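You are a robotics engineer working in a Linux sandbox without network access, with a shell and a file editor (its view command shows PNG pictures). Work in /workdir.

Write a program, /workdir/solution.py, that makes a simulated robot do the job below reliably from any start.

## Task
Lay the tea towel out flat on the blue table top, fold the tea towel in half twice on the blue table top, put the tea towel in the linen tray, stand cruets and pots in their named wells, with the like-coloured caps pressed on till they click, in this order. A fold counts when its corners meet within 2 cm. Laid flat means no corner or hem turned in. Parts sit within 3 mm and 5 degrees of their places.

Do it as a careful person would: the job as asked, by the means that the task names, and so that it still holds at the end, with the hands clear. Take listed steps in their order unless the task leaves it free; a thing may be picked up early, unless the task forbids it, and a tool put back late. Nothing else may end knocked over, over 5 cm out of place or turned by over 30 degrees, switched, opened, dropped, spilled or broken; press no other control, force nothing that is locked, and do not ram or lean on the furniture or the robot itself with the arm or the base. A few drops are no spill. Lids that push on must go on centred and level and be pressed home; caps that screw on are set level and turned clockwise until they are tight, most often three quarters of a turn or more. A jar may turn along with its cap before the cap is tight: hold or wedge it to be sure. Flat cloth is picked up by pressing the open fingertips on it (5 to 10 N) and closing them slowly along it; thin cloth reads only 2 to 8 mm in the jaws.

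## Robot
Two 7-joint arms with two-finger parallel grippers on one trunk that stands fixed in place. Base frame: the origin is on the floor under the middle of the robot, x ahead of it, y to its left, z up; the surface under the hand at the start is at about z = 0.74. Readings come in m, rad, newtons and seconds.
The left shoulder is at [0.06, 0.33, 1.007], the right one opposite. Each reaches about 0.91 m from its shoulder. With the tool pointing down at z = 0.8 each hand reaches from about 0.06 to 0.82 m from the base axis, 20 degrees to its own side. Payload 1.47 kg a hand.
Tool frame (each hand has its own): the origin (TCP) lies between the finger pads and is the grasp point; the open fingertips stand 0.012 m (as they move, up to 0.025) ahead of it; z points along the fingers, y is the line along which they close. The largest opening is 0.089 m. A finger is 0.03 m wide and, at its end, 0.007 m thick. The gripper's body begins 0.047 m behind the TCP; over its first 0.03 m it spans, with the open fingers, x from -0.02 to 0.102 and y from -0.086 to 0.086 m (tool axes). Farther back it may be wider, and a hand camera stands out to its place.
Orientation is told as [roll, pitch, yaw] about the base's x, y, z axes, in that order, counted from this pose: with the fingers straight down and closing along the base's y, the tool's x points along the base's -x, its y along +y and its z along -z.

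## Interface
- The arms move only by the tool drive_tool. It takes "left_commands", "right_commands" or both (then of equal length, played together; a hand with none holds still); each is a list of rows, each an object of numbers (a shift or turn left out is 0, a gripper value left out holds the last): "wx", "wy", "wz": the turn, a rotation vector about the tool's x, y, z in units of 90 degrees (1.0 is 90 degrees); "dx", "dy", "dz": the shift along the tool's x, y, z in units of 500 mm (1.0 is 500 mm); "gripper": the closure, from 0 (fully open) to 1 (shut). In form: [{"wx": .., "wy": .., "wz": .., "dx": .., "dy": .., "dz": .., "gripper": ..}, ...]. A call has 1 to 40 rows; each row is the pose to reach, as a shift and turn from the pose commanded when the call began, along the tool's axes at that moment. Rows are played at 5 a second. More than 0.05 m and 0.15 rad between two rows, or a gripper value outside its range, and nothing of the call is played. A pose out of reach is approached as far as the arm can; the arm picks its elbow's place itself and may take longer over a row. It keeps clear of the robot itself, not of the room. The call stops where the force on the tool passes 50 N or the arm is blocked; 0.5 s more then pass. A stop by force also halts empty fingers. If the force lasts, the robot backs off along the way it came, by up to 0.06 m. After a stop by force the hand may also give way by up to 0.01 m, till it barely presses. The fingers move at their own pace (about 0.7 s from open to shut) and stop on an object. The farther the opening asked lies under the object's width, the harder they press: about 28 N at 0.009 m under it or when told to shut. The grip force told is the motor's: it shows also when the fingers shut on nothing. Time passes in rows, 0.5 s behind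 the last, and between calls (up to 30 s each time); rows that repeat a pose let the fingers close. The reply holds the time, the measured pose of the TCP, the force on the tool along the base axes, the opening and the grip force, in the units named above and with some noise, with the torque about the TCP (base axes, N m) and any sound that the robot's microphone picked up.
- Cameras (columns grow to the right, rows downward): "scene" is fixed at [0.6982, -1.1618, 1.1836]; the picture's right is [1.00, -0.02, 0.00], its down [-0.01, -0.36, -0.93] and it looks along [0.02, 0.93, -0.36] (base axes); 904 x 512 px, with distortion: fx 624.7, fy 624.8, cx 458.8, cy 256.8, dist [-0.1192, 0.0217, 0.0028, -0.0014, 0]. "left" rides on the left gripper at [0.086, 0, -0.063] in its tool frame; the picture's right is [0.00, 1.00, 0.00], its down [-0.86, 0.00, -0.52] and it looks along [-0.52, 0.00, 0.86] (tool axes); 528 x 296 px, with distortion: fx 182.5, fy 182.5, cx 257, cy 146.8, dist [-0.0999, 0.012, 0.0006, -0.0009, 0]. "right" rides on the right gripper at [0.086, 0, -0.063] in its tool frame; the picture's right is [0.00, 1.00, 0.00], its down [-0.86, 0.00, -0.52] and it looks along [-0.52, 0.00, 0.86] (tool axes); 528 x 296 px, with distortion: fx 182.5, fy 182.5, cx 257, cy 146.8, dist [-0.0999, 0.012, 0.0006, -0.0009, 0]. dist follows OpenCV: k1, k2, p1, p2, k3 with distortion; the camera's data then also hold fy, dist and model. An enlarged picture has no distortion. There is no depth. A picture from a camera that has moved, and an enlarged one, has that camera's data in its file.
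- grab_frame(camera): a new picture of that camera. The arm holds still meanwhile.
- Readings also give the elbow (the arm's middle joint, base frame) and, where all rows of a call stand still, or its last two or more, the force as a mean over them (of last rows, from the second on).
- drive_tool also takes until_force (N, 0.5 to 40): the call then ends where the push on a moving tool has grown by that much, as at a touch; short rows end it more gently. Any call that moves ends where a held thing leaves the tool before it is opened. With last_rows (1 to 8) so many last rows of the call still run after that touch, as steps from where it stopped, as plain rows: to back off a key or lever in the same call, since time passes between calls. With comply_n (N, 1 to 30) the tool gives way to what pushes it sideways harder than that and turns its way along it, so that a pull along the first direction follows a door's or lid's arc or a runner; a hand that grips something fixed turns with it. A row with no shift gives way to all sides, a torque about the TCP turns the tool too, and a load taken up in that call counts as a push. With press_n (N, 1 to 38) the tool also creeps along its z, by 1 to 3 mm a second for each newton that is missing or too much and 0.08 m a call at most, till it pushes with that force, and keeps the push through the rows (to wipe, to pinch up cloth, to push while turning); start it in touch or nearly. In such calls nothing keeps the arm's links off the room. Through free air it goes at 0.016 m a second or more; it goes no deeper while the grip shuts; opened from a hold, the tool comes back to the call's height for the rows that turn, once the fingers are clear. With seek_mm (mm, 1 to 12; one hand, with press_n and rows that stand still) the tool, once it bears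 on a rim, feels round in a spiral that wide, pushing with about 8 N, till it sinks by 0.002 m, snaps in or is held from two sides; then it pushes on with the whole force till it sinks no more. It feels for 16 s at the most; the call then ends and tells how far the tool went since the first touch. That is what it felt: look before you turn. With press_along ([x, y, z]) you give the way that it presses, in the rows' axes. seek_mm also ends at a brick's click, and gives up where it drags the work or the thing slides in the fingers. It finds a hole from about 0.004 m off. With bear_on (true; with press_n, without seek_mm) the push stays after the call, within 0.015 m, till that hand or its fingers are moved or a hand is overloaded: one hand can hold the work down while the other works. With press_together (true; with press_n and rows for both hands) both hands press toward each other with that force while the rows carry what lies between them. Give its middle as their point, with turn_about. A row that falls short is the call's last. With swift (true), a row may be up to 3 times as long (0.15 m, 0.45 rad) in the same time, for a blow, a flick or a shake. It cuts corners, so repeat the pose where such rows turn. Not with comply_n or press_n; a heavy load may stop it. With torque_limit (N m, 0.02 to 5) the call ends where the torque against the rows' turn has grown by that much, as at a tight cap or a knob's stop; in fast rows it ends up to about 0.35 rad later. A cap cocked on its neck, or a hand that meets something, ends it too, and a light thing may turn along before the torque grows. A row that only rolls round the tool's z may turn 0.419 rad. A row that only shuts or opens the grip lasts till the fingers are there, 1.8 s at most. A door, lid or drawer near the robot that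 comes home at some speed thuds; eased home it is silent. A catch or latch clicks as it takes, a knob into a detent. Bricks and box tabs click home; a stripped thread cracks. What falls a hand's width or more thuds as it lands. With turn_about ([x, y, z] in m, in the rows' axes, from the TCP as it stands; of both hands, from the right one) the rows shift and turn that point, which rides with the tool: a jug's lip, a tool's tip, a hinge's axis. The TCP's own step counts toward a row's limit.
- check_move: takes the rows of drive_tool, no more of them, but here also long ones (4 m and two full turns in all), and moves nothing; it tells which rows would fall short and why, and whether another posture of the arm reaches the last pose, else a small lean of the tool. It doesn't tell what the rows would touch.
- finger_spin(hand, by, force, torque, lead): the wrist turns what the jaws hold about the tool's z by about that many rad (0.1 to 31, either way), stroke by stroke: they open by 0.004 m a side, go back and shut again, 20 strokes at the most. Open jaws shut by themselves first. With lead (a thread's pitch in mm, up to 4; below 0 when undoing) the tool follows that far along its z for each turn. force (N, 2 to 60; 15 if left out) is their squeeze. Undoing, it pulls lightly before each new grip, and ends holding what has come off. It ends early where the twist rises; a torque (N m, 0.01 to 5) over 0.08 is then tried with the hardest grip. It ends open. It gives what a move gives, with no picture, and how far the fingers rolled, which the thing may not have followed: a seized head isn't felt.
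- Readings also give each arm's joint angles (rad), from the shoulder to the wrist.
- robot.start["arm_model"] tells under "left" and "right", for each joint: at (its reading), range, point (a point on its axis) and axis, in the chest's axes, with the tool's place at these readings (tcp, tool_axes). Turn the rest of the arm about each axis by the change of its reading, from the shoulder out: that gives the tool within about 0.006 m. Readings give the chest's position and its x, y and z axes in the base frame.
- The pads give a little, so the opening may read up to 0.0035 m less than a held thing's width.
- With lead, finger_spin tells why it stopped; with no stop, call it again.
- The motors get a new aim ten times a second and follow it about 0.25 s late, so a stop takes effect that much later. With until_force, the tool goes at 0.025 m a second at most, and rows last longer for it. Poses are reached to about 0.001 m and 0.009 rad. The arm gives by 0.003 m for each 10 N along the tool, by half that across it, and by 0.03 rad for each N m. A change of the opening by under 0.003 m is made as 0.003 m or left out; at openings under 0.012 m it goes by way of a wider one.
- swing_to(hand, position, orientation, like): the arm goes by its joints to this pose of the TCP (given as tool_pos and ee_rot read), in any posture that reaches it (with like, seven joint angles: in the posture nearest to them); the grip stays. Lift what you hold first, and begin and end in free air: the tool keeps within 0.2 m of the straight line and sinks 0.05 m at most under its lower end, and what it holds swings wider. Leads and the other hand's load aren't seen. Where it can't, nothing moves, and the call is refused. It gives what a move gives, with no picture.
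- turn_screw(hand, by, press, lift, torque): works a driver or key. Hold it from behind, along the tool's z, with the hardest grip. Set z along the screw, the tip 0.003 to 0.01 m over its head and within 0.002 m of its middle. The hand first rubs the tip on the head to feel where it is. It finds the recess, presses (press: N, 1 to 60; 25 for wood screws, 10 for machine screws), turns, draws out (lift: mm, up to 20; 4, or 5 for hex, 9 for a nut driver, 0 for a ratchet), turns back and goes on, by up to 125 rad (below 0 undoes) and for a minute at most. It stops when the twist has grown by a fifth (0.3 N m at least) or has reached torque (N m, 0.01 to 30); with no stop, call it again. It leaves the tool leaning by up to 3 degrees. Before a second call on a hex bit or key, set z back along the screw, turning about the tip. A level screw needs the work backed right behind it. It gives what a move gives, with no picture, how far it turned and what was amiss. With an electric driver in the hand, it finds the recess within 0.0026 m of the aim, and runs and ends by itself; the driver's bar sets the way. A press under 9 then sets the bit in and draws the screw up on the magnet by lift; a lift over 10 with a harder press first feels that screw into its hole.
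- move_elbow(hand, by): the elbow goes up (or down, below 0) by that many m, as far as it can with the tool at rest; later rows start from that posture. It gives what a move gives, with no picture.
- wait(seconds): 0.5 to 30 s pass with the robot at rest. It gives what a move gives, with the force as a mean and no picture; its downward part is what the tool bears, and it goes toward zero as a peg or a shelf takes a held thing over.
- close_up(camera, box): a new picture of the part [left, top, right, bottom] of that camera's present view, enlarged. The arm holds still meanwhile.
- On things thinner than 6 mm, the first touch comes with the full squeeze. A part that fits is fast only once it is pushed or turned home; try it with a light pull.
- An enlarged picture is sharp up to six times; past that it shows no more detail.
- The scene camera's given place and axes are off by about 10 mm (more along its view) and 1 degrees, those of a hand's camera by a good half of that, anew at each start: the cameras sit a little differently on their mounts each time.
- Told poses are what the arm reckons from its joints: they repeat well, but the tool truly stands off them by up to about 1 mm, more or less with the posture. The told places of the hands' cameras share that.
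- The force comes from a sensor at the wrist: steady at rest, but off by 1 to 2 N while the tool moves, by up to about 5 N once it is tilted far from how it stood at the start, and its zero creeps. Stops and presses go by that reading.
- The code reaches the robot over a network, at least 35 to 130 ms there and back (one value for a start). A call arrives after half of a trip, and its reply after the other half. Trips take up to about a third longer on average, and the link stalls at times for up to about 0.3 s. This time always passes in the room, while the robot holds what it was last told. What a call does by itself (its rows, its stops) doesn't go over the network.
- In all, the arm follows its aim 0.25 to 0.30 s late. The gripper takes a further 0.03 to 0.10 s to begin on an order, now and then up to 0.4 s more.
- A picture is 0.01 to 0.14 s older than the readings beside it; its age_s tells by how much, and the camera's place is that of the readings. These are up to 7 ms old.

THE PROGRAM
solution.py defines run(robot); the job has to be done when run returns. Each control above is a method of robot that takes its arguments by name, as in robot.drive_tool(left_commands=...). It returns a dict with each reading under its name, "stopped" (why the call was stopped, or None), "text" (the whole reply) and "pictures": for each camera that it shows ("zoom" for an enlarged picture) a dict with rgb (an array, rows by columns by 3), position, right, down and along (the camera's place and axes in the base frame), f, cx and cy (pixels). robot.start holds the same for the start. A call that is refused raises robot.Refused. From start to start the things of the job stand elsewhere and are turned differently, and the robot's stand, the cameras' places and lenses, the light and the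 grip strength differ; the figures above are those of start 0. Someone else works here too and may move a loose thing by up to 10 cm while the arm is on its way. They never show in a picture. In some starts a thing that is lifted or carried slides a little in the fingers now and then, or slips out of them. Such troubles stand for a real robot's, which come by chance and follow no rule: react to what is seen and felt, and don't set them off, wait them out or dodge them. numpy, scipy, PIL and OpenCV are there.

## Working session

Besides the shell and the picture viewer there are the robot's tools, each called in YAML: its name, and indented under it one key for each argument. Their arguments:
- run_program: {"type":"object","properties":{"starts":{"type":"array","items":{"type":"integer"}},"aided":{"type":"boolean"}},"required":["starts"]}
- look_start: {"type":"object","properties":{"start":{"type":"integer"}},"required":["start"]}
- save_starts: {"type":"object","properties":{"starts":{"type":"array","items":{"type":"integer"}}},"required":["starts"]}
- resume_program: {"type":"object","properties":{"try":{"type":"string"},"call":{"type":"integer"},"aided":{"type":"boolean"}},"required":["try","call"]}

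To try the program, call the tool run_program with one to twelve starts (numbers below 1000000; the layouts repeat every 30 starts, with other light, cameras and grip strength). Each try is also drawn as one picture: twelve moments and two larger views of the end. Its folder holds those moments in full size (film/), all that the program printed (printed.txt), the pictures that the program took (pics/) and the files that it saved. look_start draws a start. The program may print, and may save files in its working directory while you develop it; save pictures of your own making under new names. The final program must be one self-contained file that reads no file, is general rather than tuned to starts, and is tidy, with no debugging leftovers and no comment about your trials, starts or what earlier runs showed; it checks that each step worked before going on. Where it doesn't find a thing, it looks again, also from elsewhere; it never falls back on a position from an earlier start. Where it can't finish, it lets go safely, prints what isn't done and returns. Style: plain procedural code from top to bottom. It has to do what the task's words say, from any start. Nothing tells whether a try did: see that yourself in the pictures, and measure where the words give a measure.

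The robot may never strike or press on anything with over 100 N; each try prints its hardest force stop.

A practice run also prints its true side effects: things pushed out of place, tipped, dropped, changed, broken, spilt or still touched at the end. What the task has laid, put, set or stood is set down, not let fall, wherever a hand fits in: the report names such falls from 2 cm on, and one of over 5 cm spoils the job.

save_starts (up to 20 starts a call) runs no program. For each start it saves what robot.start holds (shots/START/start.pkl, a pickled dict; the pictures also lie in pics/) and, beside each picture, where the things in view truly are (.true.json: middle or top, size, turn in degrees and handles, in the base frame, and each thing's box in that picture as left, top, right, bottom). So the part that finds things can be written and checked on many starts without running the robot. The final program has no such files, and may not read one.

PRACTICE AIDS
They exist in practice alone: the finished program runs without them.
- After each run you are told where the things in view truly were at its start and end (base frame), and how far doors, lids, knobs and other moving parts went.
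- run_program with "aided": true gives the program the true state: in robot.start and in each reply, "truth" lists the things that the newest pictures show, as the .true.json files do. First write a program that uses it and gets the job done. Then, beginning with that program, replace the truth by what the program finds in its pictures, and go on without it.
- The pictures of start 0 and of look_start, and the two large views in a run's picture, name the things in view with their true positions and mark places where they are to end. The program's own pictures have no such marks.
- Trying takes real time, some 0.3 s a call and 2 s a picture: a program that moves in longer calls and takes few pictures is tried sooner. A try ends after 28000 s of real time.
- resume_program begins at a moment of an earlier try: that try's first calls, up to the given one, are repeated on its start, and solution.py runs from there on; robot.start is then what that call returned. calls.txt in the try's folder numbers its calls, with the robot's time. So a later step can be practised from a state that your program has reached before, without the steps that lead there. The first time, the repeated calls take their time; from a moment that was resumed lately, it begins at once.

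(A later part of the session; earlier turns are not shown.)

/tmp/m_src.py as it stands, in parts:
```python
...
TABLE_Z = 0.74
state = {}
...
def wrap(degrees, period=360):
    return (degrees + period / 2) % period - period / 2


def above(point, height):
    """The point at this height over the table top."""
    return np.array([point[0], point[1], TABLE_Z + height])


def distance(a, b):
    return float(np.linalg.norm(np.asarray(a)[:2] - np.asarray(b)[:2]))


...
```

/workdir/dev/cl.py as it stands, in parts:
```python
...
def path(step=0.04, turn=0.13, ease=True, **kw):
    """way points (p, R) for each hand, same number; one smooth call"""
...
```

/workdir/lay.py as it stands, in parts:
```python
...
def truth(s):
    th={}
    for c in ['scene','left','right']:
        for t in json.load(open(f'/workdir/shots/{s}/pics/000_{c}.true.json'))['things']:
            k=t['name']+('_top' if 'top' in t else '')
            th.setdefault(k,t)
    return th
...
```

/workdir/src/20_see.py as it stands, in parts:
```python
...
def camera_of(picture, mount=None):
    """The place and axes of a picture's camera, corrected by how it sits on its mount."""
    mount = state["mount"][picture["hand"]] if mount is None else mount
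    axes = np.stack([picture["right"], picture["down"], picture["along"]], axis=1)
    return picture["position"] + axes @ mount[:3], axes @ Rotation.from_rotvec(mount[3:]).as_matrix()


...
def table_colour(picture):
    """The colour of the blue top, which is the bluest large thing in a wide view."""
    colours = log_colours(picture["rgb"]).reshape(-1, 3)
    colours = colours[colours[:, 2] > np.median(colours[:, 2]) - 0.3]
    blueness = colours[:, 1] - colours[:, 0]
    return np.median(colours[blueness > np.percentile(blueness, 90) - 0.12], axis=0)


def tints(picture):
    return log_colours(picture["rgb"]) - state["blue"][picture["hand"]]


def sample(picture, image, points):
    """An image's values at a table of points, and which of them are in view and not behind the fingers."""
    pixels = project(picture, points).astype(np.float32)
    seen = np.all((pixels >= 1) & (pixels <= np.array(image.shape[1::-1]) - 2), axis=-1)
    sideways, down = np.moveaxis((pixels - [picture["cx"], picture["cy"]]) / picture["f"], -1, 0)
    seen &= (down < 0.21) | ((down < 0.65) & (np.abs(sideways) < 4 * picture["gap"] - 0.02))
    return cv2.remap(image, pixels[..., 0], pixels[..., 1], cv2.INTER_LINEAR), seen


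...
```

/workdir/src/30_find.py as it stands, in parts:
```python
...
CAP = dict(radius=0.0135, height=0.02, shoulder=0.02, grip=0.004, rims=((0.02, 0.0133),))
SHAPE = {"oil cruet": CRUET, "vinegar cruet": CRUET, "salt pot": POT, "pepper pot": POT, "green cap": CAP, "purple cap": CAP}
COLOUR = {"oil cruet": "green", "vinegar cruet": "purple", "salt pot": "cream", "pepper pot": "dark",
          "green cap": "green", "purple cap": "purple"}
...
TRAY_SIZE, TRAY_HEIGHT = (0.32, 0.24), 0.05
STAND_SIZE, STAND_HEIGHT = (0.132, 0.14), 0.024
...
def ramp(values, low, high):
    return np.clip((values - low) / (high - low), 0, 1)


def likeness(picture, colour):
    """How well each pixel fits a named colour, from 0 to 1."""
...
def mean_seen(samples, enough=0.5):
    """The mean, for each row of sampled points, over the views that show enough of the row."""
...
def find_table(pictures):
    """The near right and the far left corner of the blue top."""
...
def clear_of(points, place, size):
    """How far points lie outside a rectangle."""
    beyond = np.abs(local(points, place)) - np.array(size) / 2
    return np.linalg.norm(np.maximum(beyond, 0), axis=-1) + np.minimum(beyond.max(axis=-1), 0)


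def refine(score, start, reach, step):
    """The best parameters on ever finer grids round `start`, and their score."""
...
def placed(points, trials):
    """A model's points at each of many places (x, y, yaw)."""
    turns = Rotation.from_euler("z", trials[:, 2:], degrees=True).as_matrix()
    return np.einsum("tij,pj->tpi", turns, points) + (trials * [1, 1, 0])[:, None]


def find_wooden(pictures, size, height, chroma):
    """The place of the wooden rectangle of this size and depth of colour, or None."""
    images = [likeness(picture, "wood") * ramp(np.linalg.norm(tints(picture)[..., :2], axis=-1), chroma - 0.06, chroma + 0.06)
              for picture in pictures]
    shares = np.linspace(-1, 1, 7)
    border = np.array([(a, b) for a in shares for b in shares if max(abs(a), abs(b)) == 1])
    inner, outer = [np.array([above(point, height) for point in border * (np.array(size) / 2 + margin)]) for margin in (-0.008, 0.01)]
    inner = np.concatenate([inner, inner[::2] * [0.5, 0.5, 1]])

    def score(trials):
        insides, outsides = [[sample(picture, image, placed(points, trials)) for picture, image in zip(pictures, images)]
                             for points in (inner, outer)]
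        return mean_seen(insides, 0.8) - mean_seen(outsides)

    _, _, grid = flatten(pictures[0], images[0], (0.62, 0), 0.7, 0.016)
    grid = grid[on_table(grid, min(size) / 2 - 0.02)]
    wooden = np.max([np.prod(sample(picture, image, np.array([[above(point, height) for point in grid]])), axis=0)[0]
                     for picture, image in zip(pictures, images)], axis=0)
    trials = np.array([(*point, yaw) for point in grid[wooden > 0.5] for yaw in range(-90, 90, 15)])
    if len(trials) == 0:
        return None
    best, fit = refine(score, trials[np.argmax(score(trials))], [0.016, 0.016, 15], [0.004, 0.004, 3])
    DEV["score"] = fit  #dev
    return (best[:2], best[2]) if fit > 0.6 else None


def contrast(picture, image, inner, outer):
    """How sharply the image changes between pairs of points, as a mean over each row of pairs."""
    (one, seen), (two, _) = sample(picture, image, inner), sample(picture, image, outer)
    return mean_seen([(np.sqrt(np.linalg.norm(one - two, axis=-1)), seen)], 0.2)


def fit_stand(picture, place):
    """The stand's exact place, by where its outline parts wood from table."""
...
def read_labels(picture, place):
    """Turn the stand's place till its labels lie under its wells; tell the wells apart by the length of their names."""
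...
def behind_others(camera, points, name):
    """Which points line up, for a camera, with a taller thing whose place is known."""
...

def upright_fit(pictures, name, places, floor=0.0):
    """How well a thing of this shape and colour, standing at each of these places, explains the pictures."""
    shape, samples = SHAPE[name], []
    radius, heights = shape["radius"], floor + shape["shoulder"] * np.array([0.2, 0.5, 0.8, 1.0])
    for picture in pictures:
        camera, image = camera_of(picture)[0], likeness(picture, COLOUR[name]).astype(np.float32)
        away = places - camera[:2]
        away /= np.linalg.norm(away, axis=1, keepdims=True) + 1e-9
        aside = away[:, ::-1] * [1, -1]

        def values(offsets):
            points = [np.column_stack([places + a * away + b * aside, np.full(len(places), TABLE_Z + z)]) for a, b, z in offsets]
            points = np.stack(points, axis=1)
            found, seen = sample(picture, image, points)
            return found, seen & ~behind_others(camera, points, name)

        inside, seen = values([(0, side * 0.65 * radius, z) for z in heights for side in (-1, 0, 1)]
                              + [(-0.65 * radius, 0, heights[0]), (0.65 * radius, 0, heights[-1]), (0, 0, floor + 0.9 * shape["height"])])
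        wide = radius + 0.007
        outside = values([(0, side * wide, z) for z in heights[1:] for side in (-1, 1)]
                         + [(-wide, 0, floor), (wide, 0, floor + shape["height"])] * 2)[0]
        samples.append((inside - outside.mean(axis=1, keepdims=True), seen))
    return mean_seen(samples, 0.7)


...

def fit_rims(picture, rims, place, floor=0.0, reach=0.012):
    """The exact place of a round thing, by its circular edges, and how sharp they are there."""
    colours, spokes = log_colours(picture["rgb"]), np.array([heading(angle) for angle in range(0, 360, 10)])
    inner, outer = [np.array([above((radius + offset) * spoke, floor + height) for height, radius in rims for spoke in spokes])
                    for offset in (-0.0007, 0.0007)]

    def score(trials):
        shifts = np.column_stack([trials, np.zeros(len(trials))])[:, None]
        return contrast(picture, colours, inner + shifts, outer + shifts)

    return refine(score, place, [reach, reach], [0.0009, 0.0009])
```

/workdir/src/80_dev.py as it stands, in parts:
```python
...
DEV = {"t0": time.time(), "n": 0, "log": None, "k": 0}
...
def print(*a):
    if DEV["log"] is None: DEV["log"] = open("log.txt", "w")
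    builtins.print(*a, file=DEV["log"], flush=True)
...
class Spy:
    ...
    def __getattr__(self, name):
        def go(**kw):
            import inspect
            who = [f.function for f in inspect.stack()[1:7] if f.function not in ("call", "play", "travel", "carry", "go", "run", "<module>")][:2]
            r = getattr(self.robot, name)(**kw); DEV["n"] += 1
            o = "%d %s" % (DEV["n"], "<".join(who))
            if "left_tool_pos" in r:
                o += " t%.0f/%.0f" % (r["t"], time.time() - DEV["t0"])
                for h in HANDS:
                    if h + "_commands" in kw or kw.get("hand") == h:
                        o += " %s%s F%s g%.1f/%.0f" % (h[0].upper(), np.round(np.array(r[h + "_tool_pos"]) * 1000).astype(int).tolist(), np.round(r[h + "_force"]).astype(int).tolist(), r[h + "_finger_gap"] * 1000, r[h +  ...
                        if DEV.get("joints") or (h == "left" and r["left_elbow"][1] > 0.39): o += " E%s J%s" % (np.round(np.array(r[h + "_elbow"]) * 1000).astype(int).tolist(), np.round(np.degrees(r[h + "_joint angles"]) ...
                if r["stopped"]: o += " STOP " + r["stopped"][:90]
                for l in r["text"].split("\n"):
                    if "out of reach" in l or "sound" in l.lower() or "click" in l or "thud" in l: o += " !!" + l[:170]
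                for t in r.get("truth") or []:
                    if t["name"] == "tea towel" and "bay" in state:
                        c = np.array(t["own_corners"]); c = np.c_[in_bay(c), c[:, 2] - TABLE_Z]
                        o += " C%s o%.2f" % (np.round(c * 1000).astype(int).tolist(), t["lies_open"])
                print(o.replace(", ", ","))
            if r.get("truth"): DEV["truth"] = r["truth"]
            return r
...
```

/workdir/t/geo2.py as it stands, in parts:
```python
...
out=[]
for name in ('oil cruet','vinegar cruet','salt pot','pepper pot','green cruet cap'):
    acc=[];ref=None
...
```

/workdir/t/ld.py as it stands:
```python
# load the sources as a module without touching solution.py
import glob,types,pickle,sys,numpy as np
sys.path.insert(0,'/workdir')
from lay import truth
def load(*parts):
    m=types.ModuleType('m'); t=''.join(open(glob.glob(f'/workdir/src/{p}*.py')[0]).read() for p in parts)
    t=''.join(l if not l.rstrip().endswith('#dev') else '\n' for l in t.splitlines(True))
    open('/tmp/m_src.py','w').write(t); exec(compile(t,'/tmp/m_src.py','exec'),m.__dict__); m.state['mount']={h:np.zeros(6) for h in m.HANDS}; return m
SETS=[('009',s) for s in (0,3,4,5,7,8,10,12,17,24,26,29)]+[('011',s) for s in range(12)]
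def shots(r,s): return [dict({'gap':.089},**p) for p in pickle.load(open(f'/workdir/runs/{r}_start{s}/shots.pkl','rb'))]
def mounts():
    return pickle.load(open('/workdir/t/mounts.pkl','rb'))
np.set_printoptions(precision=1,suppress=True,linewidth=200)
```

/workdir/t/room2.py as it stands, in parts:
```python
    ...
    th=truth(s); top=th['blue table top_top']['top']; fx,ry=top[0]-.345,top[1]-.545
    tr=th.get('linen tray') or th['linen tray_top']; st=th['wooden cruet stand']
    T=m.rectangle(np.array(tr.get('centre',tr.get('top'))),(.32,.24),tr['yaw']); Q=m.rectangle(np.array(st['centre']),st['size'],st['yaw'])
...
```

```bash
cd /workdir && python3 - <<'E'
p='/workdir/src/30_find.py'; t=open(p).read()
a=t.index('def find_wooden'); b=t.index('def contrast')
t=t[:a]+'''def table_points(step, margin=0.0):
    low, high = state["table"]
    return np.stack(np.meshgrid(*[np.arange(a + margin, b - margin, step) for a, b in zip(low, high)]), axis=-1).reshape(-1, 2)


def tinted(pictures, images, places, height):
    """Those of the places at which, at this height, some picture shows the colour."""
    points = np.column_stack([places, np.full(len(places), TABLE_Z + height)])[None]
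    return places[np.max([np.prod(sample(picture, image, points), axis=0)[0] for picture, image in zip(pictures, images)], axis=0) > 0.2]


def find_wooden(pictures, size, height, chroma, places):
    """Where among these places a wooden rectangle of this size and depth of colour lies, or None."""
    images = [likeness(picture, "wood") * ramp(np.linalg.norm(tints(picture)[..., :2], axis=-1), chroma - 0.06, chroma + 0.06)
              for picture in pictures]
    shares = np.linspace(-1, 1, 5)
    border = np.array([(a, b) for a in shares for b in shares if max(abs(a), abs(b)) == 1])
    inner, outer = [np.array([above(point, height) for margin in margins for point in border * (np.array(size) / 2 + margin)])
                    for margins in ((-0.003, -0.01, -0.025), (0.003, 0.01, 0.025))]

    def score(trials):
        insides, outsides = [[sample(picture, image, placed(points, trials)) for picture, image in zip(pictures, images)]
                             for points in (inner, outer)]
        return mean_seen(insides, 0.7) - mean_seen(outsides)

    trials = np.array([(*place, yaw) for place in tinted(pictures, images, places, height) for yaw in range(-90, 90, 10)])
    if len(trials) == 0:
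        return None
    best, fit = refine(score, trials[np.argmax(score(trials))], [0.016, 0.016, 9], [0.004, 0.004, 3])
    DEV["score"] = fit  #dev
    return (best[:2], best[2]) if fit > 0.55 else None


def find_tray(pictures):
    return find_wooden(pictures, TRAY_SIZE, TRAY_HEIGHT, 0.5, table_points(0.015, 0.11))


def find_stand(pictures):
    places = table_points(0.01, 0.05)
    return find_wooden(pictures, STAND_SIZE, STAND_HEIGHT, 0.3, places[clear_of(places, state["tray"], TRAY_SIZE) > 0.06])


'''+t[b:]
a=t.index('def upright_fit'); b=t.index('def fit_rims')
t=t[:a]+'''def upright_fit(picture, image, name, places, floor):
    """For each place, how a thing standing there stands out in a likeness image, sampled over its body."""
    shape, camera = SHAPE[name], camera_of(picture)[0]
    radius, heights = shape["radius"], floor + shape["shoulder"] * np.array([0.2, 0.5, 0.8, 1.0])
    away = (places - camera[:2]) / (np.linalg.norm(places - camera[:2], axis=1, keepdims=True) + 1e-9)

    def values(offsets):
        points = np.stack([np.column_stack([places + ahead * away + aside * away[:, ::-1] * [1, -1], np.full(len(places), TABLE_Z + z)])
                           for ahead, aside, z in offsets], axis=1)
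        found, seen = sample(picture, image, points)
        return found, seen & ~behind_others(camera, points, name)

    inside, seen = values([(0, side * 0.65 * radius, z) for z in heights for side in (-1, 0, 1)]
                          + [(-0.65 * radius, 0, heights[0]), (0.65 * radius, 0, heights[-1]), (0, 0, floor + 0.9 * shape["height"])])
    wide = radius + 0.006
    outside = values([(0, side * wide, z) for z in heights[1:] for side in (-1, 1)]
                     + [(-wide, 0, floor), (wide, 0, floor + shape["height"])] * 2)[0]
    return inside - outside.mean(axis=1, keepdims=True), seen


def find_upright(pictures, name, near=(0.62, -0.2), reach=0.5):
    """Where on the open table, within reach of a point, a thing stands; None if it is not seen there."""
    images = [likeness(picture, COLOUR[name]) for picture in pictures]
    places = table_points(0.004)
    places = places[(np.linalg.norm(places - near, axis=1) < reach) & (clear_of(places, state["tray"], TRAY_SIZE) > 0.005)
                    & (clear_of(places, state["stand"], STAND_SIZE) > 0.005)]
    places = tinted(pictures, images, places, SHAPE[name]["height"] / 3) if len(places) else places
    if len(places) == 0:
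        return None

    def score(trials):
        return mean_seen([upright_fit(picture, image, name, trials, 0.0) for picture, image in zip(pictures, images)], 0.6)

    best, fit = refine(score, places[np.argmax(score(places))], [0.003, 0.003], [0.0015, 0.0015])
    DEV["score"] = fit  #dev
    return best if fit > 0.6 else None


'''+t[b:]
open(p,'w').write(t)
p='/workdir/src/20_see.py'; t=open(p).read()
t=t.replace('''    return cv2.remap(image, pixels[..., 0], pixels[..., 1], cv2.INTER_LINEAR), seen
''','''    flat = np.resize(pixels, (pixels[..., 0].size // 1000 + 1, 1000, 2))
    values = cv2.remap(image, flat, None, cv2.INTER_LINEAR).reshape(-1, *image.shape[2:])
    return values[:seen.size].reshape(*seen.shape, *image.shape[2:]), seen
''').replace("at a table of points","at points in space")
open(p,'w').write(t)
p='/workdir/t/ld.py'; t=open(p).read()
t=t.replace("    t=''.join(l if not l.rstrip().endswith('#dev') else '\\n' for l in t.splitlines(True))\n","    m.DEV={}; m.show=lambda *a:0\n"); open(p,'w').write(t)
E
cat > t/find1.py <<'E'
import sys; sys.path.insert(0,'/workdir/t')
from ld import *
import time
m=load(10,20,30); S=m.state
for r,s in SETS:
    sh=shots(r,s); th=truth(s); t0=time.time()
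    P=[p for p in sh if p['tag'] in('cal0','cal2')]
    S['blue']={p['hand']:m.table_colour(p) for p in P if p['tag']=='cal0'}
    PL,P=[[p for p in P if p['hand']==h] for h in m.HANDS]; S['things']={}; S['table']=m.find_table(P)
    o='%s %2d'%(r,s)
    for k,name,f in (('tray','linen tray_top',lambda:m.find_tray(PL)),('stand','wooden cruet stand',lambda:m.find_stand(P))):
        S[k]=f(); t=th[name]; c=np.array(t.get('top',t.get('centre'))[:2])
        o+=' %s %s s%.0f'%(k,'NONE' if S[k] is None else '%.0f/%.0f'%(m.distance(S[k][0],c)*1000,m.wrap(S[k][1]-t['yaw'],90)),m.DEV['score']*100)
        if S[k] is None: S[k]=(c,t['yaw'])
    for name in m.SHAPE:
        c=np.array(th[name.replace(' cap',' cruet cap')]['centre'][:2]); f=m.find_upright(P,name); S['things'][name]=c if f is None else f
        o+=' | %s %s s%.0f'%(name[:3],'NONE' if f is None else '%.0f'%(m.distance(f,c)*1000),m.DEV['score']*100)
    # fine fits
    p=[q for q in sh if 'stand' in q['tag']][0]; t=th['wooden cruet stand']; pl=m.find_stand([p])
    if pl is None: o+=' ZNONE'
    else:
        try:
            pl,w=m.read_labels(p,pl); pl,sc=m.fit_stand(p,pl); o+=' Z %.1f/%.1f s%.2f %s'%(m.distance(pl[0],t['centre'])*1000,m.wrap(pl[1]-t['yaw']),sc,'ok' if w['oil cruet'][0]<0 and w['salt pot'][0]<0 else 'SWAP')
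        except m.Trouble as e: o+=' '+str(e)
    print(o,'%.0fs'%(time.time()-t0))
E
python3 t/find1.py
```

```text
009  0 tray 12/-1 s83 stand 10/-0 s93 | oil 9 s100 | vin 5 s99 | sal 5 s100 | pep 10 s92 | gre 6 s100 | pur 9 s100 Z 7.2/0.0 s0.34 ok 2s
009  3 tray 9/0 s93 stand NONE s36 | oil 2 s100 | vin 11 s99 | sal 5 s92 | pep 4 s89 | gre 7 s100 | pur 7 s100 Z 3.5/-0.3 s0.36 ok 1s
009  4 tray 11/-0 s69 stand 8/-1 s87 | oil 8 s100 | vin 9 s97 | sal 10 s100 | pep 9 s86 | gre 5 s100 | pur 4 s100 Z 13.1/-1.2 s0.34 ok 1s
009  5 tray 6/-2 s75 stand 10/1 s96 | oil 14 s98 | vin 8 s100 | sal 8 s100 | pep 9 s91 | gre 8 s100 | pur 9 s100 Z 6.2/0.1 s0.57 ok 1s
009  7 tray 74/0 s63 stand 10/-1 s88 | oil 12 s98 | vin 13 s94 | sal 8 s99 | pep 14 s96 | gre 8 s100 | pur 9 s100 Z 7.1/-0.6 s0.56 ok 2s
009  8 tray 11/0 s87 stand 27/0 s73 | oil 4 s100 | vin 3 s99 | sal 3 s100 | pep 8 s92 | gre 4 s100 | pur 2 s100 Z 2.6/-0.2 s0.53 ok 2s
009 10 tray 4/-0 s76 stand NONE s32 | oil 8 s100 | vin 7 s97 | sal 3 s100 | pep 12 s98 | gre 5 s100 | pur 11 s96 Z 5.1/-0.4 s0.35 ok 1s
009 12 tray 9/1 s78 stand NONE s33 | oil 2 s100 | vin 6 s100 | sal 3 s87 | pep 19 s89 | gre 1 s100 | pur 6 s100 Z 1.5/0.0 s0.39 ok 2s
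009 17 tray 8/0 s86 stand NONE s43 | oil 5 s99 | vin 9 s97 | sal 5 s100 | pep 9 s95 | gre 4 s100 | pur 7 s100 Z 5.5/-0.2 s0.55 ok 2s
009 24 tray NONE s54 stand NONE s43 | oil 11 s100 | vin 13 s98 | sal 9 s100 | pep 14 s95 | gre 11 s100 | pur 11 s98 Z 6.2/-0.2 s0.51 ok 2s
009 26 tray 14/-1 s62 stand 2/1 s98 | oil 6 s100 | vin 8 s84 | sal 8 s90 | pep 14 s85 | gre 4 s99 | pur 3 s100 Z 2.9/0.6 s0.53 ok 1s
009 29 tray 4/0 s90 stand 59/1 s56 | oil 6 s100 | vin 10 s96 | sal 5 s100 | pep 9 s87 | gre 3 s100 | pur 4 s100 Z 2.7/-0.7 s0.36 ok 1s
011  0 tray 5/-0 s72 stand 9/-0 s90 | oil 7 s100 | vin 6 s97 | sal 5 s100 | pep 4 s88 | gre 6 s100 | pur 9 s100 Z 7.2/-0.1 s0.33 ok 1s
011  1 tray 15/0 s69 stand 15/-0 s97 | oil 13 s95 | vin 18 s92 | sal 14 s100 | pep 17 s98 | gre 13 s100 | pur 15 s100 Z 9.3/0.0 s0.52 ok 1s
011  2 tray 12/0 s80 stand 3/0 s95 | oil 3 s100 | vin 4 s99 | sal 4 s100 | pep 15 s77 | gre 5 s100 | pur 5 s100 Z 2.3/-0.1 s0.56 ok 1s
011  3 tray 12/-1 s84 stand 5/-1 s93 | oil 2 s98 | vin 8 s100 | sal 7 s78 | pep 6 s90 | gre 6 s100 | pur 9 s100 Z 3.9/-0.5 s0.37 ok 1s
011  4 tray 3/1 s80 stand 9/-0 s88 | oil 6 s98 | vin 10 s86 | sal 7 s100 | pep 11 s81 | gre 4 s100 | pur 4 s100 Z 8.4/-1.0 s0.32 SWAP 1s
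011  5 tray 11/-1 s80 stand 10/1 s94 | oil 10 s99 | vin 9 s100 | sal 9 s99 | pep 9 s96 | gre 10 s100 | pur 11 s100 Z 6.3/0.1 s0.55 ok 2s
011  6 tray 7/-1 s84 stand 2/-0 s98 | oil 9 s100 | vin 3 s100 | sal 8 s99 | pep 5 s100 | gre 7 s100 | pur 2 s100 Z 3.3/-0.2 s0.51 ok 2s
011  7 tray 24/2 s67 stand 12/-1 s99 | oil 9 s100 | vin 12 s81 | sal 10 s98 | pep 14 s92 | gre 10 s100 | pur 12 s100 Z 8.1/-0.3 s0.53 ok 2s
011  8 tray 9/1 s79 stand 2/0 s97 | oil 7 s100 | vin 2 s99 | sal 3 s99 | pep 11 s95 | gre 4 s100 | pur 1 s100 Z 2.8/-0.2 s0.51 ok 2s
011  9 tray 1/0 s80 stand 11/-0 s96 | oil 8 s91 | vin 13 s99 | sal 10 s99 | pep 9 s93 | gre 8 s99 | pur 12 s99 Z 7.1/-0.0 s0.33 ok 2s
011 10 tray 9/-1 s72 stand 2/0 s93 | oil 10 s99 | vin 6 s96 | sal 5 s99 | pep 13 s98 | gre 7 s100 | pur 11 s95 Z 5.0/-0.2 s0.34 ok 2s
011 11 tray 5/1 s75 stand 5/0 s98 | oil 3 s90 | vin 7 s97 | sal 5 s100 | pep 2 s100 | gre 5 s100 | pur 4 s100 Z 4.1/-0.2 s0.47 ok 2s
```

```bash
cd /workdir && ls -la . src t dev 2>/dev/null | head -100 && cat build.py && cat src/10_core.py
```

```text
.:
total 10052
drwxr-xr-x  9 agent agent    4096 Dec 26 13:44 .
drwxr-xr-x 22 root  root     4096 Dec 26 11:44 ..
-rw-r--r--  1 agent agent     385 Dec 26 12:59 build.py
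drwxr-xr-x  2 agent agent    4096 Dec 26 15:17 dev
-rw-r--r--  1 agent agent  200453 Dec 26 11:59 lay.png
-rw-r--r--  1 agent agent    1504 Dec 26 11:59 lay.py
-rw-r--r--  1 agent agent     422 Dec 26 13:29 lg.py
-rw-r--r--  1 agent agent 2781713 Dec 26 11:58 m0.png
-rw-r--r--  1 agent agent 2812582 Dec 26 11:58 m1.png
-rw-r--r--  1 agent agent 2654536 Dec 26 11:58 m2.png
-rw-r--r--  1 agent agent     675 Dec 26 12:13 mont.py
-rw-r--r--  1 agent agent     865 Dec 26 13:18 om.py
-rw-r--r--  1 agent agent     919 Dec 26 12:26 ortho.py
drwxr-xr-x  2 agent agent    4096 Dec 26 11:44 pics
-rw-r--r--  1 agent agent    1352 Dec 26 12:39 room.py
drwxr-xr-x 79 agent agent    4096 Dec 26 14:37 runs
drwxr-xr-x 32 agent agent    4096 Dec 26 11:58 shots
-rw-r--r--  1 agent agent     548 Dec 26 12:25 sl.py
-rw-r--r--  1 agent agent     919 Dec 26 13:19 sm.py
-rw-r--r--  1 agent agent   36230 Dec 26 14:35 solution.py
drwxr-xr-x  2 agent agent    4096 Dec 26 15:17 src
drwxr-xr-x  3 agent agent    4096 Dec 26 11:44 start0
drwxr-xr-x  2 agent agent    4096 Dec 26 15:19 t
-rw-r--r--  1 agent agent     652 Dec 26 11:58 tab.py
-rw-r--r--  1 agent agent 1710408 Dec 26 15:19 v.png
-rw-r--r--  1 agent agent     942 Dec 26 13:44 zm.py

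dev:
total 48
drwxr-xr-x 2 agent agent 4096 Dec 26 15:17 .
drwxr-xr-x 9 agent agent 4096 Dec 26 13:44 ..
-rw-r--r-- 1 agent agent 5324 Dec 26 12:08 base.py
-rw-r--r-- 1 agent agent 3001 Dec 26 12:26 cl.py
-rw-r--r-- 1 agent agent 1448 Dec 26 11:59 e1.py
-rw-r--r-- 1 agent agent 1470 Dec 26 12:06 e2.py
-rw-r--r-- 1 agent agent 1505 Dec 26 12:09 e3.py
-rw-r--r-- 1 agent agent 3381 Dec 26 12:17 e4.py
-rw-r--r-- 1 agent agent 1359 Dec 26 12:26 e5.py
-rw-r--r-- 1 agent agent 1646 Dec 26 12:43 e6.py
-rw-r--r-- 1 agent agent 2342 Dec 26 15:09 sift_cal.py

src:
total 84
drwxr-xr-x 2 agent agent  4096 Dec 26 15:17 .
drwxr-xr-x 9 agent agent  4096 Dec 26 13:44 ..
-rw-r--r-- 1 agent agent  9151 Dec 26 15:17 10_core.py
-rw-r--r-- 1 agent agent  5056 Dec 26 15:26 20_see.py
-rw-r--r-- 1 agent agent 12825 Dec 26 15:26 30_find.py
-rw-r--r-- 1 agent agent 16676 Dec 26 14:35 40_cloth.py
-rw-r--r-- 1 agent agent  4969 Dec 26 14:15 80_dev.py
-rw-r--r-- 1 agent agent   948 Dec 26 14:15 90_exp.py
-rw-r--r-- 1 agent agent  1399 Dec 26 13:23 91_data.py
-rw-r--r-- 1 agent agent   895 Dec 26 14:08 92_dry.py

t:
total 72
drwxr-xr-x 2 agent agent 4096 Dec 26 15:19 .
drwxr-xr-x 9 agent agent 4096 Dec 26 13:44 ..
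-rw-r--r-- 1 agent agent 3677 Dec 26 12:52 cal1.py
-rw-r--r-- 1 agent agent  344 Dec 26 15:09 cal2.py
-rw-r--r-- 1 agent agent  348 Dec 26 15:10 cal3.py
-rw-r--r-- 1 agent agent 2330 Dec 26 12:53 col1.py
-rw-r--r-- 1 agent agent 2820 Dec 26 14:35 fake.py
-rw-r--r-- 1 agent agent 1550 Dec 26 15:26 find1.py
-rw-r--r-- 1 agent agent  706 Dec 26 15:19 find2.py
-rw-r--r-- 1 agent agent 2075 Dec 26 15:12 geo1.py
-rw-r--r-- 1 agent agent 1990 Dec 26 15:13 geo2.py
-rw-r--r-- 1 agent agent 1050 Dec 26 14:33 hang.py
-rw-r--r-- 1 agent agent 1090 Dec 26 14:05 hang2.py
-rw-r--r-- 1 agent agent  617 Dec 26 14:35 hang3.py
-rw-r--r-- 1 agent agent  806 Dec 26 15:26 ld.py
-rw-r--r-- 1 agent agent 4221 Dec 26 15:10 mounts.pkl
-rw-r--r-- 1 agent agent 1168 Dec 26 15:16 room2.py
import sys,re
# usage: build.py [final] parts...
a=sys.argv[1:]; final=a[0]=='final'
if final: a=a[1:]
import glob
t=''.join(open(glob.glob(f'/workdir/src/{p}*.py')[0]).read() for p in a)
if final: t=''.join(l for l in t.splitlines(True) if not l.rstrip().endswith('#dev'))
compile(t,'solution.py','exec'); open('/workdir/solution.py','w').write(t); print(len(t.splitlines()),'lines')
"""Spread, fold and put away the tea towel, then fill the cruet stand and cap the cruets."""
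import itertools
import math

import cv2
import numpy as np
from scipy import ndimage
from scipy.optimize import least_squares
from scipy.spatial.transform import Rotation

HANDS = ("left", "right")
SIDE = {"left": 1, "right": -1}
OTHER = {"left": "right", "right": "left"}
SHOULDER = {"left": np.array([0.06, 0.33, 1.007]), "right": np.array([0.06, -0.33, 1.007])}
TOOL_DOWN = np.diag([-1.0, 1.0, -1.0])
CAMERA_IN_TOOL = np.array([0.086, 0.0, -0.063])
CAMERA_PITCH = 31.1
FINGERTIP = 0.025
FULL_GAP = 0.089
TABLE_Z = 0.74

state = {}


class Trouble(Exception):
    """A step did not go as planned."""


# ---------------------------------------------------------------- geometry

def unit(vector):
    return np.asarray(vector, float) / (np.linalg.norm(vector) + 1e-12)


def heading(degrees):
    return np.array([math.cos(math.radians(degrees)), math.sin(math.radians(degrees))])


def bearing(vector):
    return math.degrees(math.atan2(vector[1], vector[0]))


def wrap(degrees, period=360):
    return (degrees + period / 2) % period - period / 2


def above(point, height):
    """The point at this height over the table top."""
    return np.array([point[0], point[1], TABLE_Z + height])


def distance(a, b):
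    return float(np.linalg.norm(np.asarray(a)[:2] - np.asarray(b)[:2]))


def rectangle(centre, size, yaw):
    along, across = heading(yaw) * size[0] / 2, heading(yaw + 90) * size[1] / 2
    return np.array([centre[:2] + i * along + j * across for i, j in ((-1, 1), (-1, -1), (1, -1), (1, 1))])


def separation(first, second):
    """The gap between two convex outlines; below zero where they overlap."""
    gaps = []
    for one, two in ((first, second), (second, first)):
        for a, b in zip(one, np.roll(one, -1, axis=0)):
            if distance(a, b) > 1e-9:
                normal = unit([b[1] - a[1], a[0] - b[0]])
                normal *= np.sign(normal @ (a - one.mean(axis=0)))
                gaps.append(((two - a) @ normal).min())
    return max(gaps)


def lean(tilt, toward):
    """The turn that swings downward fingers by `tilt` toward an azimuth."""
    return Rotation.from_rotvec(np.append(heading(toward - 90), 0) * math.radians(tilt)).as_matrix()


def attitude(azimuth, tilt=0.0):
    """Tool axes with the camera on the side `azimuth` and the fingers leaning that way by `tilt`."""
    return lean(tilt, azimuth) @ Rotation.from_euler("z", azimuth + 180, degrees=True).as_matrix() @ TOOL_DOWN


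def outward(hand, point):
    return bearing(np.asarray(point)[:2] - SHOULDER[hand][:2])


def wrist_offset(hand, pose):
    """From the shoulder to the wrist, for a pose of the tool."""
    along = pose[1][:, 2]
    offset = pose[0] - 0.247 * along - SHOULDER[hand]
    return offset - 0.076 * unit(offset - along * (offset @ along))


def too_far(hand, pose, limit=0.615):
    return np.linalg.norm(wrist_offset(hand, pose)) > limit


def too_near(hand, pose):
    offset = wrist_offset(hand, pose)
    return offset[:2] @ heading(outward(hand, pose[0])) < 0.19 - max(0.0, offset[2] - 0.15) / 2


def tip_pose(hand, tip, azimuth, tilt=0, level=False):
    """The pose with the shut fingertips at `tip`, leaning outward by `tilt` or as far as the reach asks.

    With `level` both fingertips stay equally high."""
    toward = outward(hand, tip)
    if level:
        toward = azimuth if abs(wrap(azimuth - toward)) <= 90 else azimuth + 180

    def leaning(angle):
        axes = lean(angle, toward) @ attitude(azimuth)
        return np.asarray(tip) - FINGERTIP * axes[:, 2], axes

    def stretch(angle):
        return np.linalg.norm(wrist_offset(hand, leaning(angle)))

    while too_far(hand, leaning(tilt)) and tilt < 85 and stretch(tilt + 1) < stretch(tilt) - 0.0004:
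        tilt += 1
    while too_near(hand, leaning(tilt)) and tilt > -25:
        tilt -= 1
    return leaning(tilt)


def raised(pose, height):
    return pose[0] + [0, 0, height], pose[1]


# ---------------------------------------------------------------- moving

def call(control, **arguments):
    """Use a control that moves or waits, and keep its readings."""
    state["reading"] = getattr(state["robot"], control)(**arguments)
    return state["reading"]


def pose_of(hand):
    reading = state["reading"]
    axes = Rotation.from_euler("xyz", reading[hand + "_ee_rot"]).as_matrix() @ TOOL_DOWN
    return np.array(reading[hand + "_tool_pos"], float), axes


def tip_of(hand):
    position, axes = pose_of(hand)
    return position + FINGERTIP * axes[:, 2]


def azimuth_of(hand):
    """The azimuth of the hand's camera once the lean is taken out."""
    axes = pose_of(hand)[1]
    upright = Rotation.align_vectors([[0, 0, -1.0]], [axes[:, 2]])[0]
    return bearing(upright.apply(axes[:, 0]))


def gap_of(hand):
    return state["reading"][hand + "_finger_gap"]


def closure(gap):
    return float(np.clip(1 - gap / FULL_GAP, 0, 1))


def row_to(origin, pose, gap=None):
    shift = origin[1].T @ (pose[0] - origin[0]) / 0.5
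    turn = Rotation.from_matrix(origin[1].T @ pose[1]).as_rotvec() / (math.pi / 2)
    row = dict(zip(("dx", "dy", "dz", "wx", "wy", "wz"), map(float, np.append(shift, turn))))
    if gap is not None:
        row["gripper"] = closure(gap)
    return row


def between(a, b, share):
    turn = Rotation.from_matrix(a[1].T @ b[1]).as_rotvec()
    return a[0] + share * (b[0] - a[0]), a[1] @ Rotation.from_rotvec(share * turn).as_matrix()


def play(rows, **options):
    """Play rows, given for each hand as a list of (pose, gap)."""
    return call("drive_tool", **{hand + "_commands": [row_to(pose_of(hand), *row) for row in hand_rows]
                                 for hand, hand_rows in rows.items()}, **options)


def travel(ways, step=0.045, gap=None, **options):
    """Move smoothly through the poses that `ways` lists for each hand; true where a touch ended the move."""
    ways = {hand: [pose_of(hand)] + list(way) for hand, way in ways.items()}
    legs = max(len(way) for way in ways.values()) - 1
    ways = {hand: way + [way[-1]] * (legs + 1 - len(way)) for hand, way in ways.items()}
    costs = [1e-6 + max(max(np.linalg.norm(way[i + 1][0] - way[i][0]) / step,
                            Rotation.from_matrix(way[i][1].T @ way[i + 1][1]).magnitude() / 0.135)
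                        for way in ways.values()) for i in range(legs)]
    marks = np.append(0, np.cumsum(costs))
    pace = np.concatenate([[0.5], np.ones(max(0, math.ceil(marks[-1] - 1.25))), [0.5, 0.25]])
    if marks[-1] < 0.5:
        pace = np.ones(1)
    stations = np.interp(np.cumsum(pace) / pace.sum() * marks[-1], marks, np.arange(legs + 1))
    for first in range(0, len(stations), 40):
        rows = {hand: [] for hand in ways}
        for station in stations[first:first + 40]:
            leg = min(int(station), legs - 1)
            for hand, way in ways.items():
                rows[hand].append((between(way[leg], way[leg + 1], station - leg), gap))
        stopped = play(rows, **options)["stopped"]
        if stopped and "until_force" in options and "as much as was asked" in stopped:
            return True
        if stopped:
            raise Trouble(stopped)
        for hand in ways:
            if np.linalg.norm(pose_of(hand)[0] - rows[hand][-1][0][0]) > 0.012:
                raise Trouble(f"the {hand} hand did not get where it was sent")
    return False


def carry(routes, **options):
    """Lead the fingertips along straight legs; `routes` lists (tip, azimuth) for each hand."""
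    routes = {hand: [(tip_of(hand), azimuth_of(hand))] + list(route) for hand, route in routes.items()}
    ways = {hand: [] for hand in routes}
    for leg in range(max(len(route) for route in routes.values()) - 1):
        ends = {hand: (route[min(leg, len(route) - 1)], route[min(leg + 1, len(route) - 1)])
                for hand, route in routes.items()}
        pieces = 1 + int(max(np.linalg.norm(b[0] - a[0]) / 0.12 + abs(b[1] - a[1]) / 90 for a, b in ends.values()))
        for share in np.arange(1, pieces + 1) / pieces:
            for hand, (a, b) in ends.items():
                ways[hand].append(tip_pose(hand, a[0] + share * (b[0] - a[0]), a[1] + share * (b[1] - a[1])))
    return travel(ways, **options)


def set_gap(hands, gap):
    call("drive_tool", **{hand + "_commands": [{"gripper": closure(gap)}] for hand in hands})


def rest_pose(hand):
    return np.array([0.42, 0.36 * SIDE[hand], 1.12]), attitude(0, 5)


def unfold_arms():
    """Bring both arms into the posture that reaches all over the table."""
    for hand in ("right", "left"):
        position, axes = rest_pose(hand)
        call("swing_to", hand=hand, position=position.tolist(), like=[0, -0.3, 0, 1.9, 0, 1.3, 0],
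             orientation=Rotation.from_matrix(axes @ TOOL_DOWN).as_euler("xyz").tolist())


def rise(hands, height):
    """Lift the hands straight up till their fingertips are at least this high."""
    routes = {hand: [(above(tip_of(hand), height), azimuth_of(hand))]
              for hand in hands if tip_of(hand)[2] < TABLE_Z + height - 0.01}
    if routes:
        carry(routes)
```

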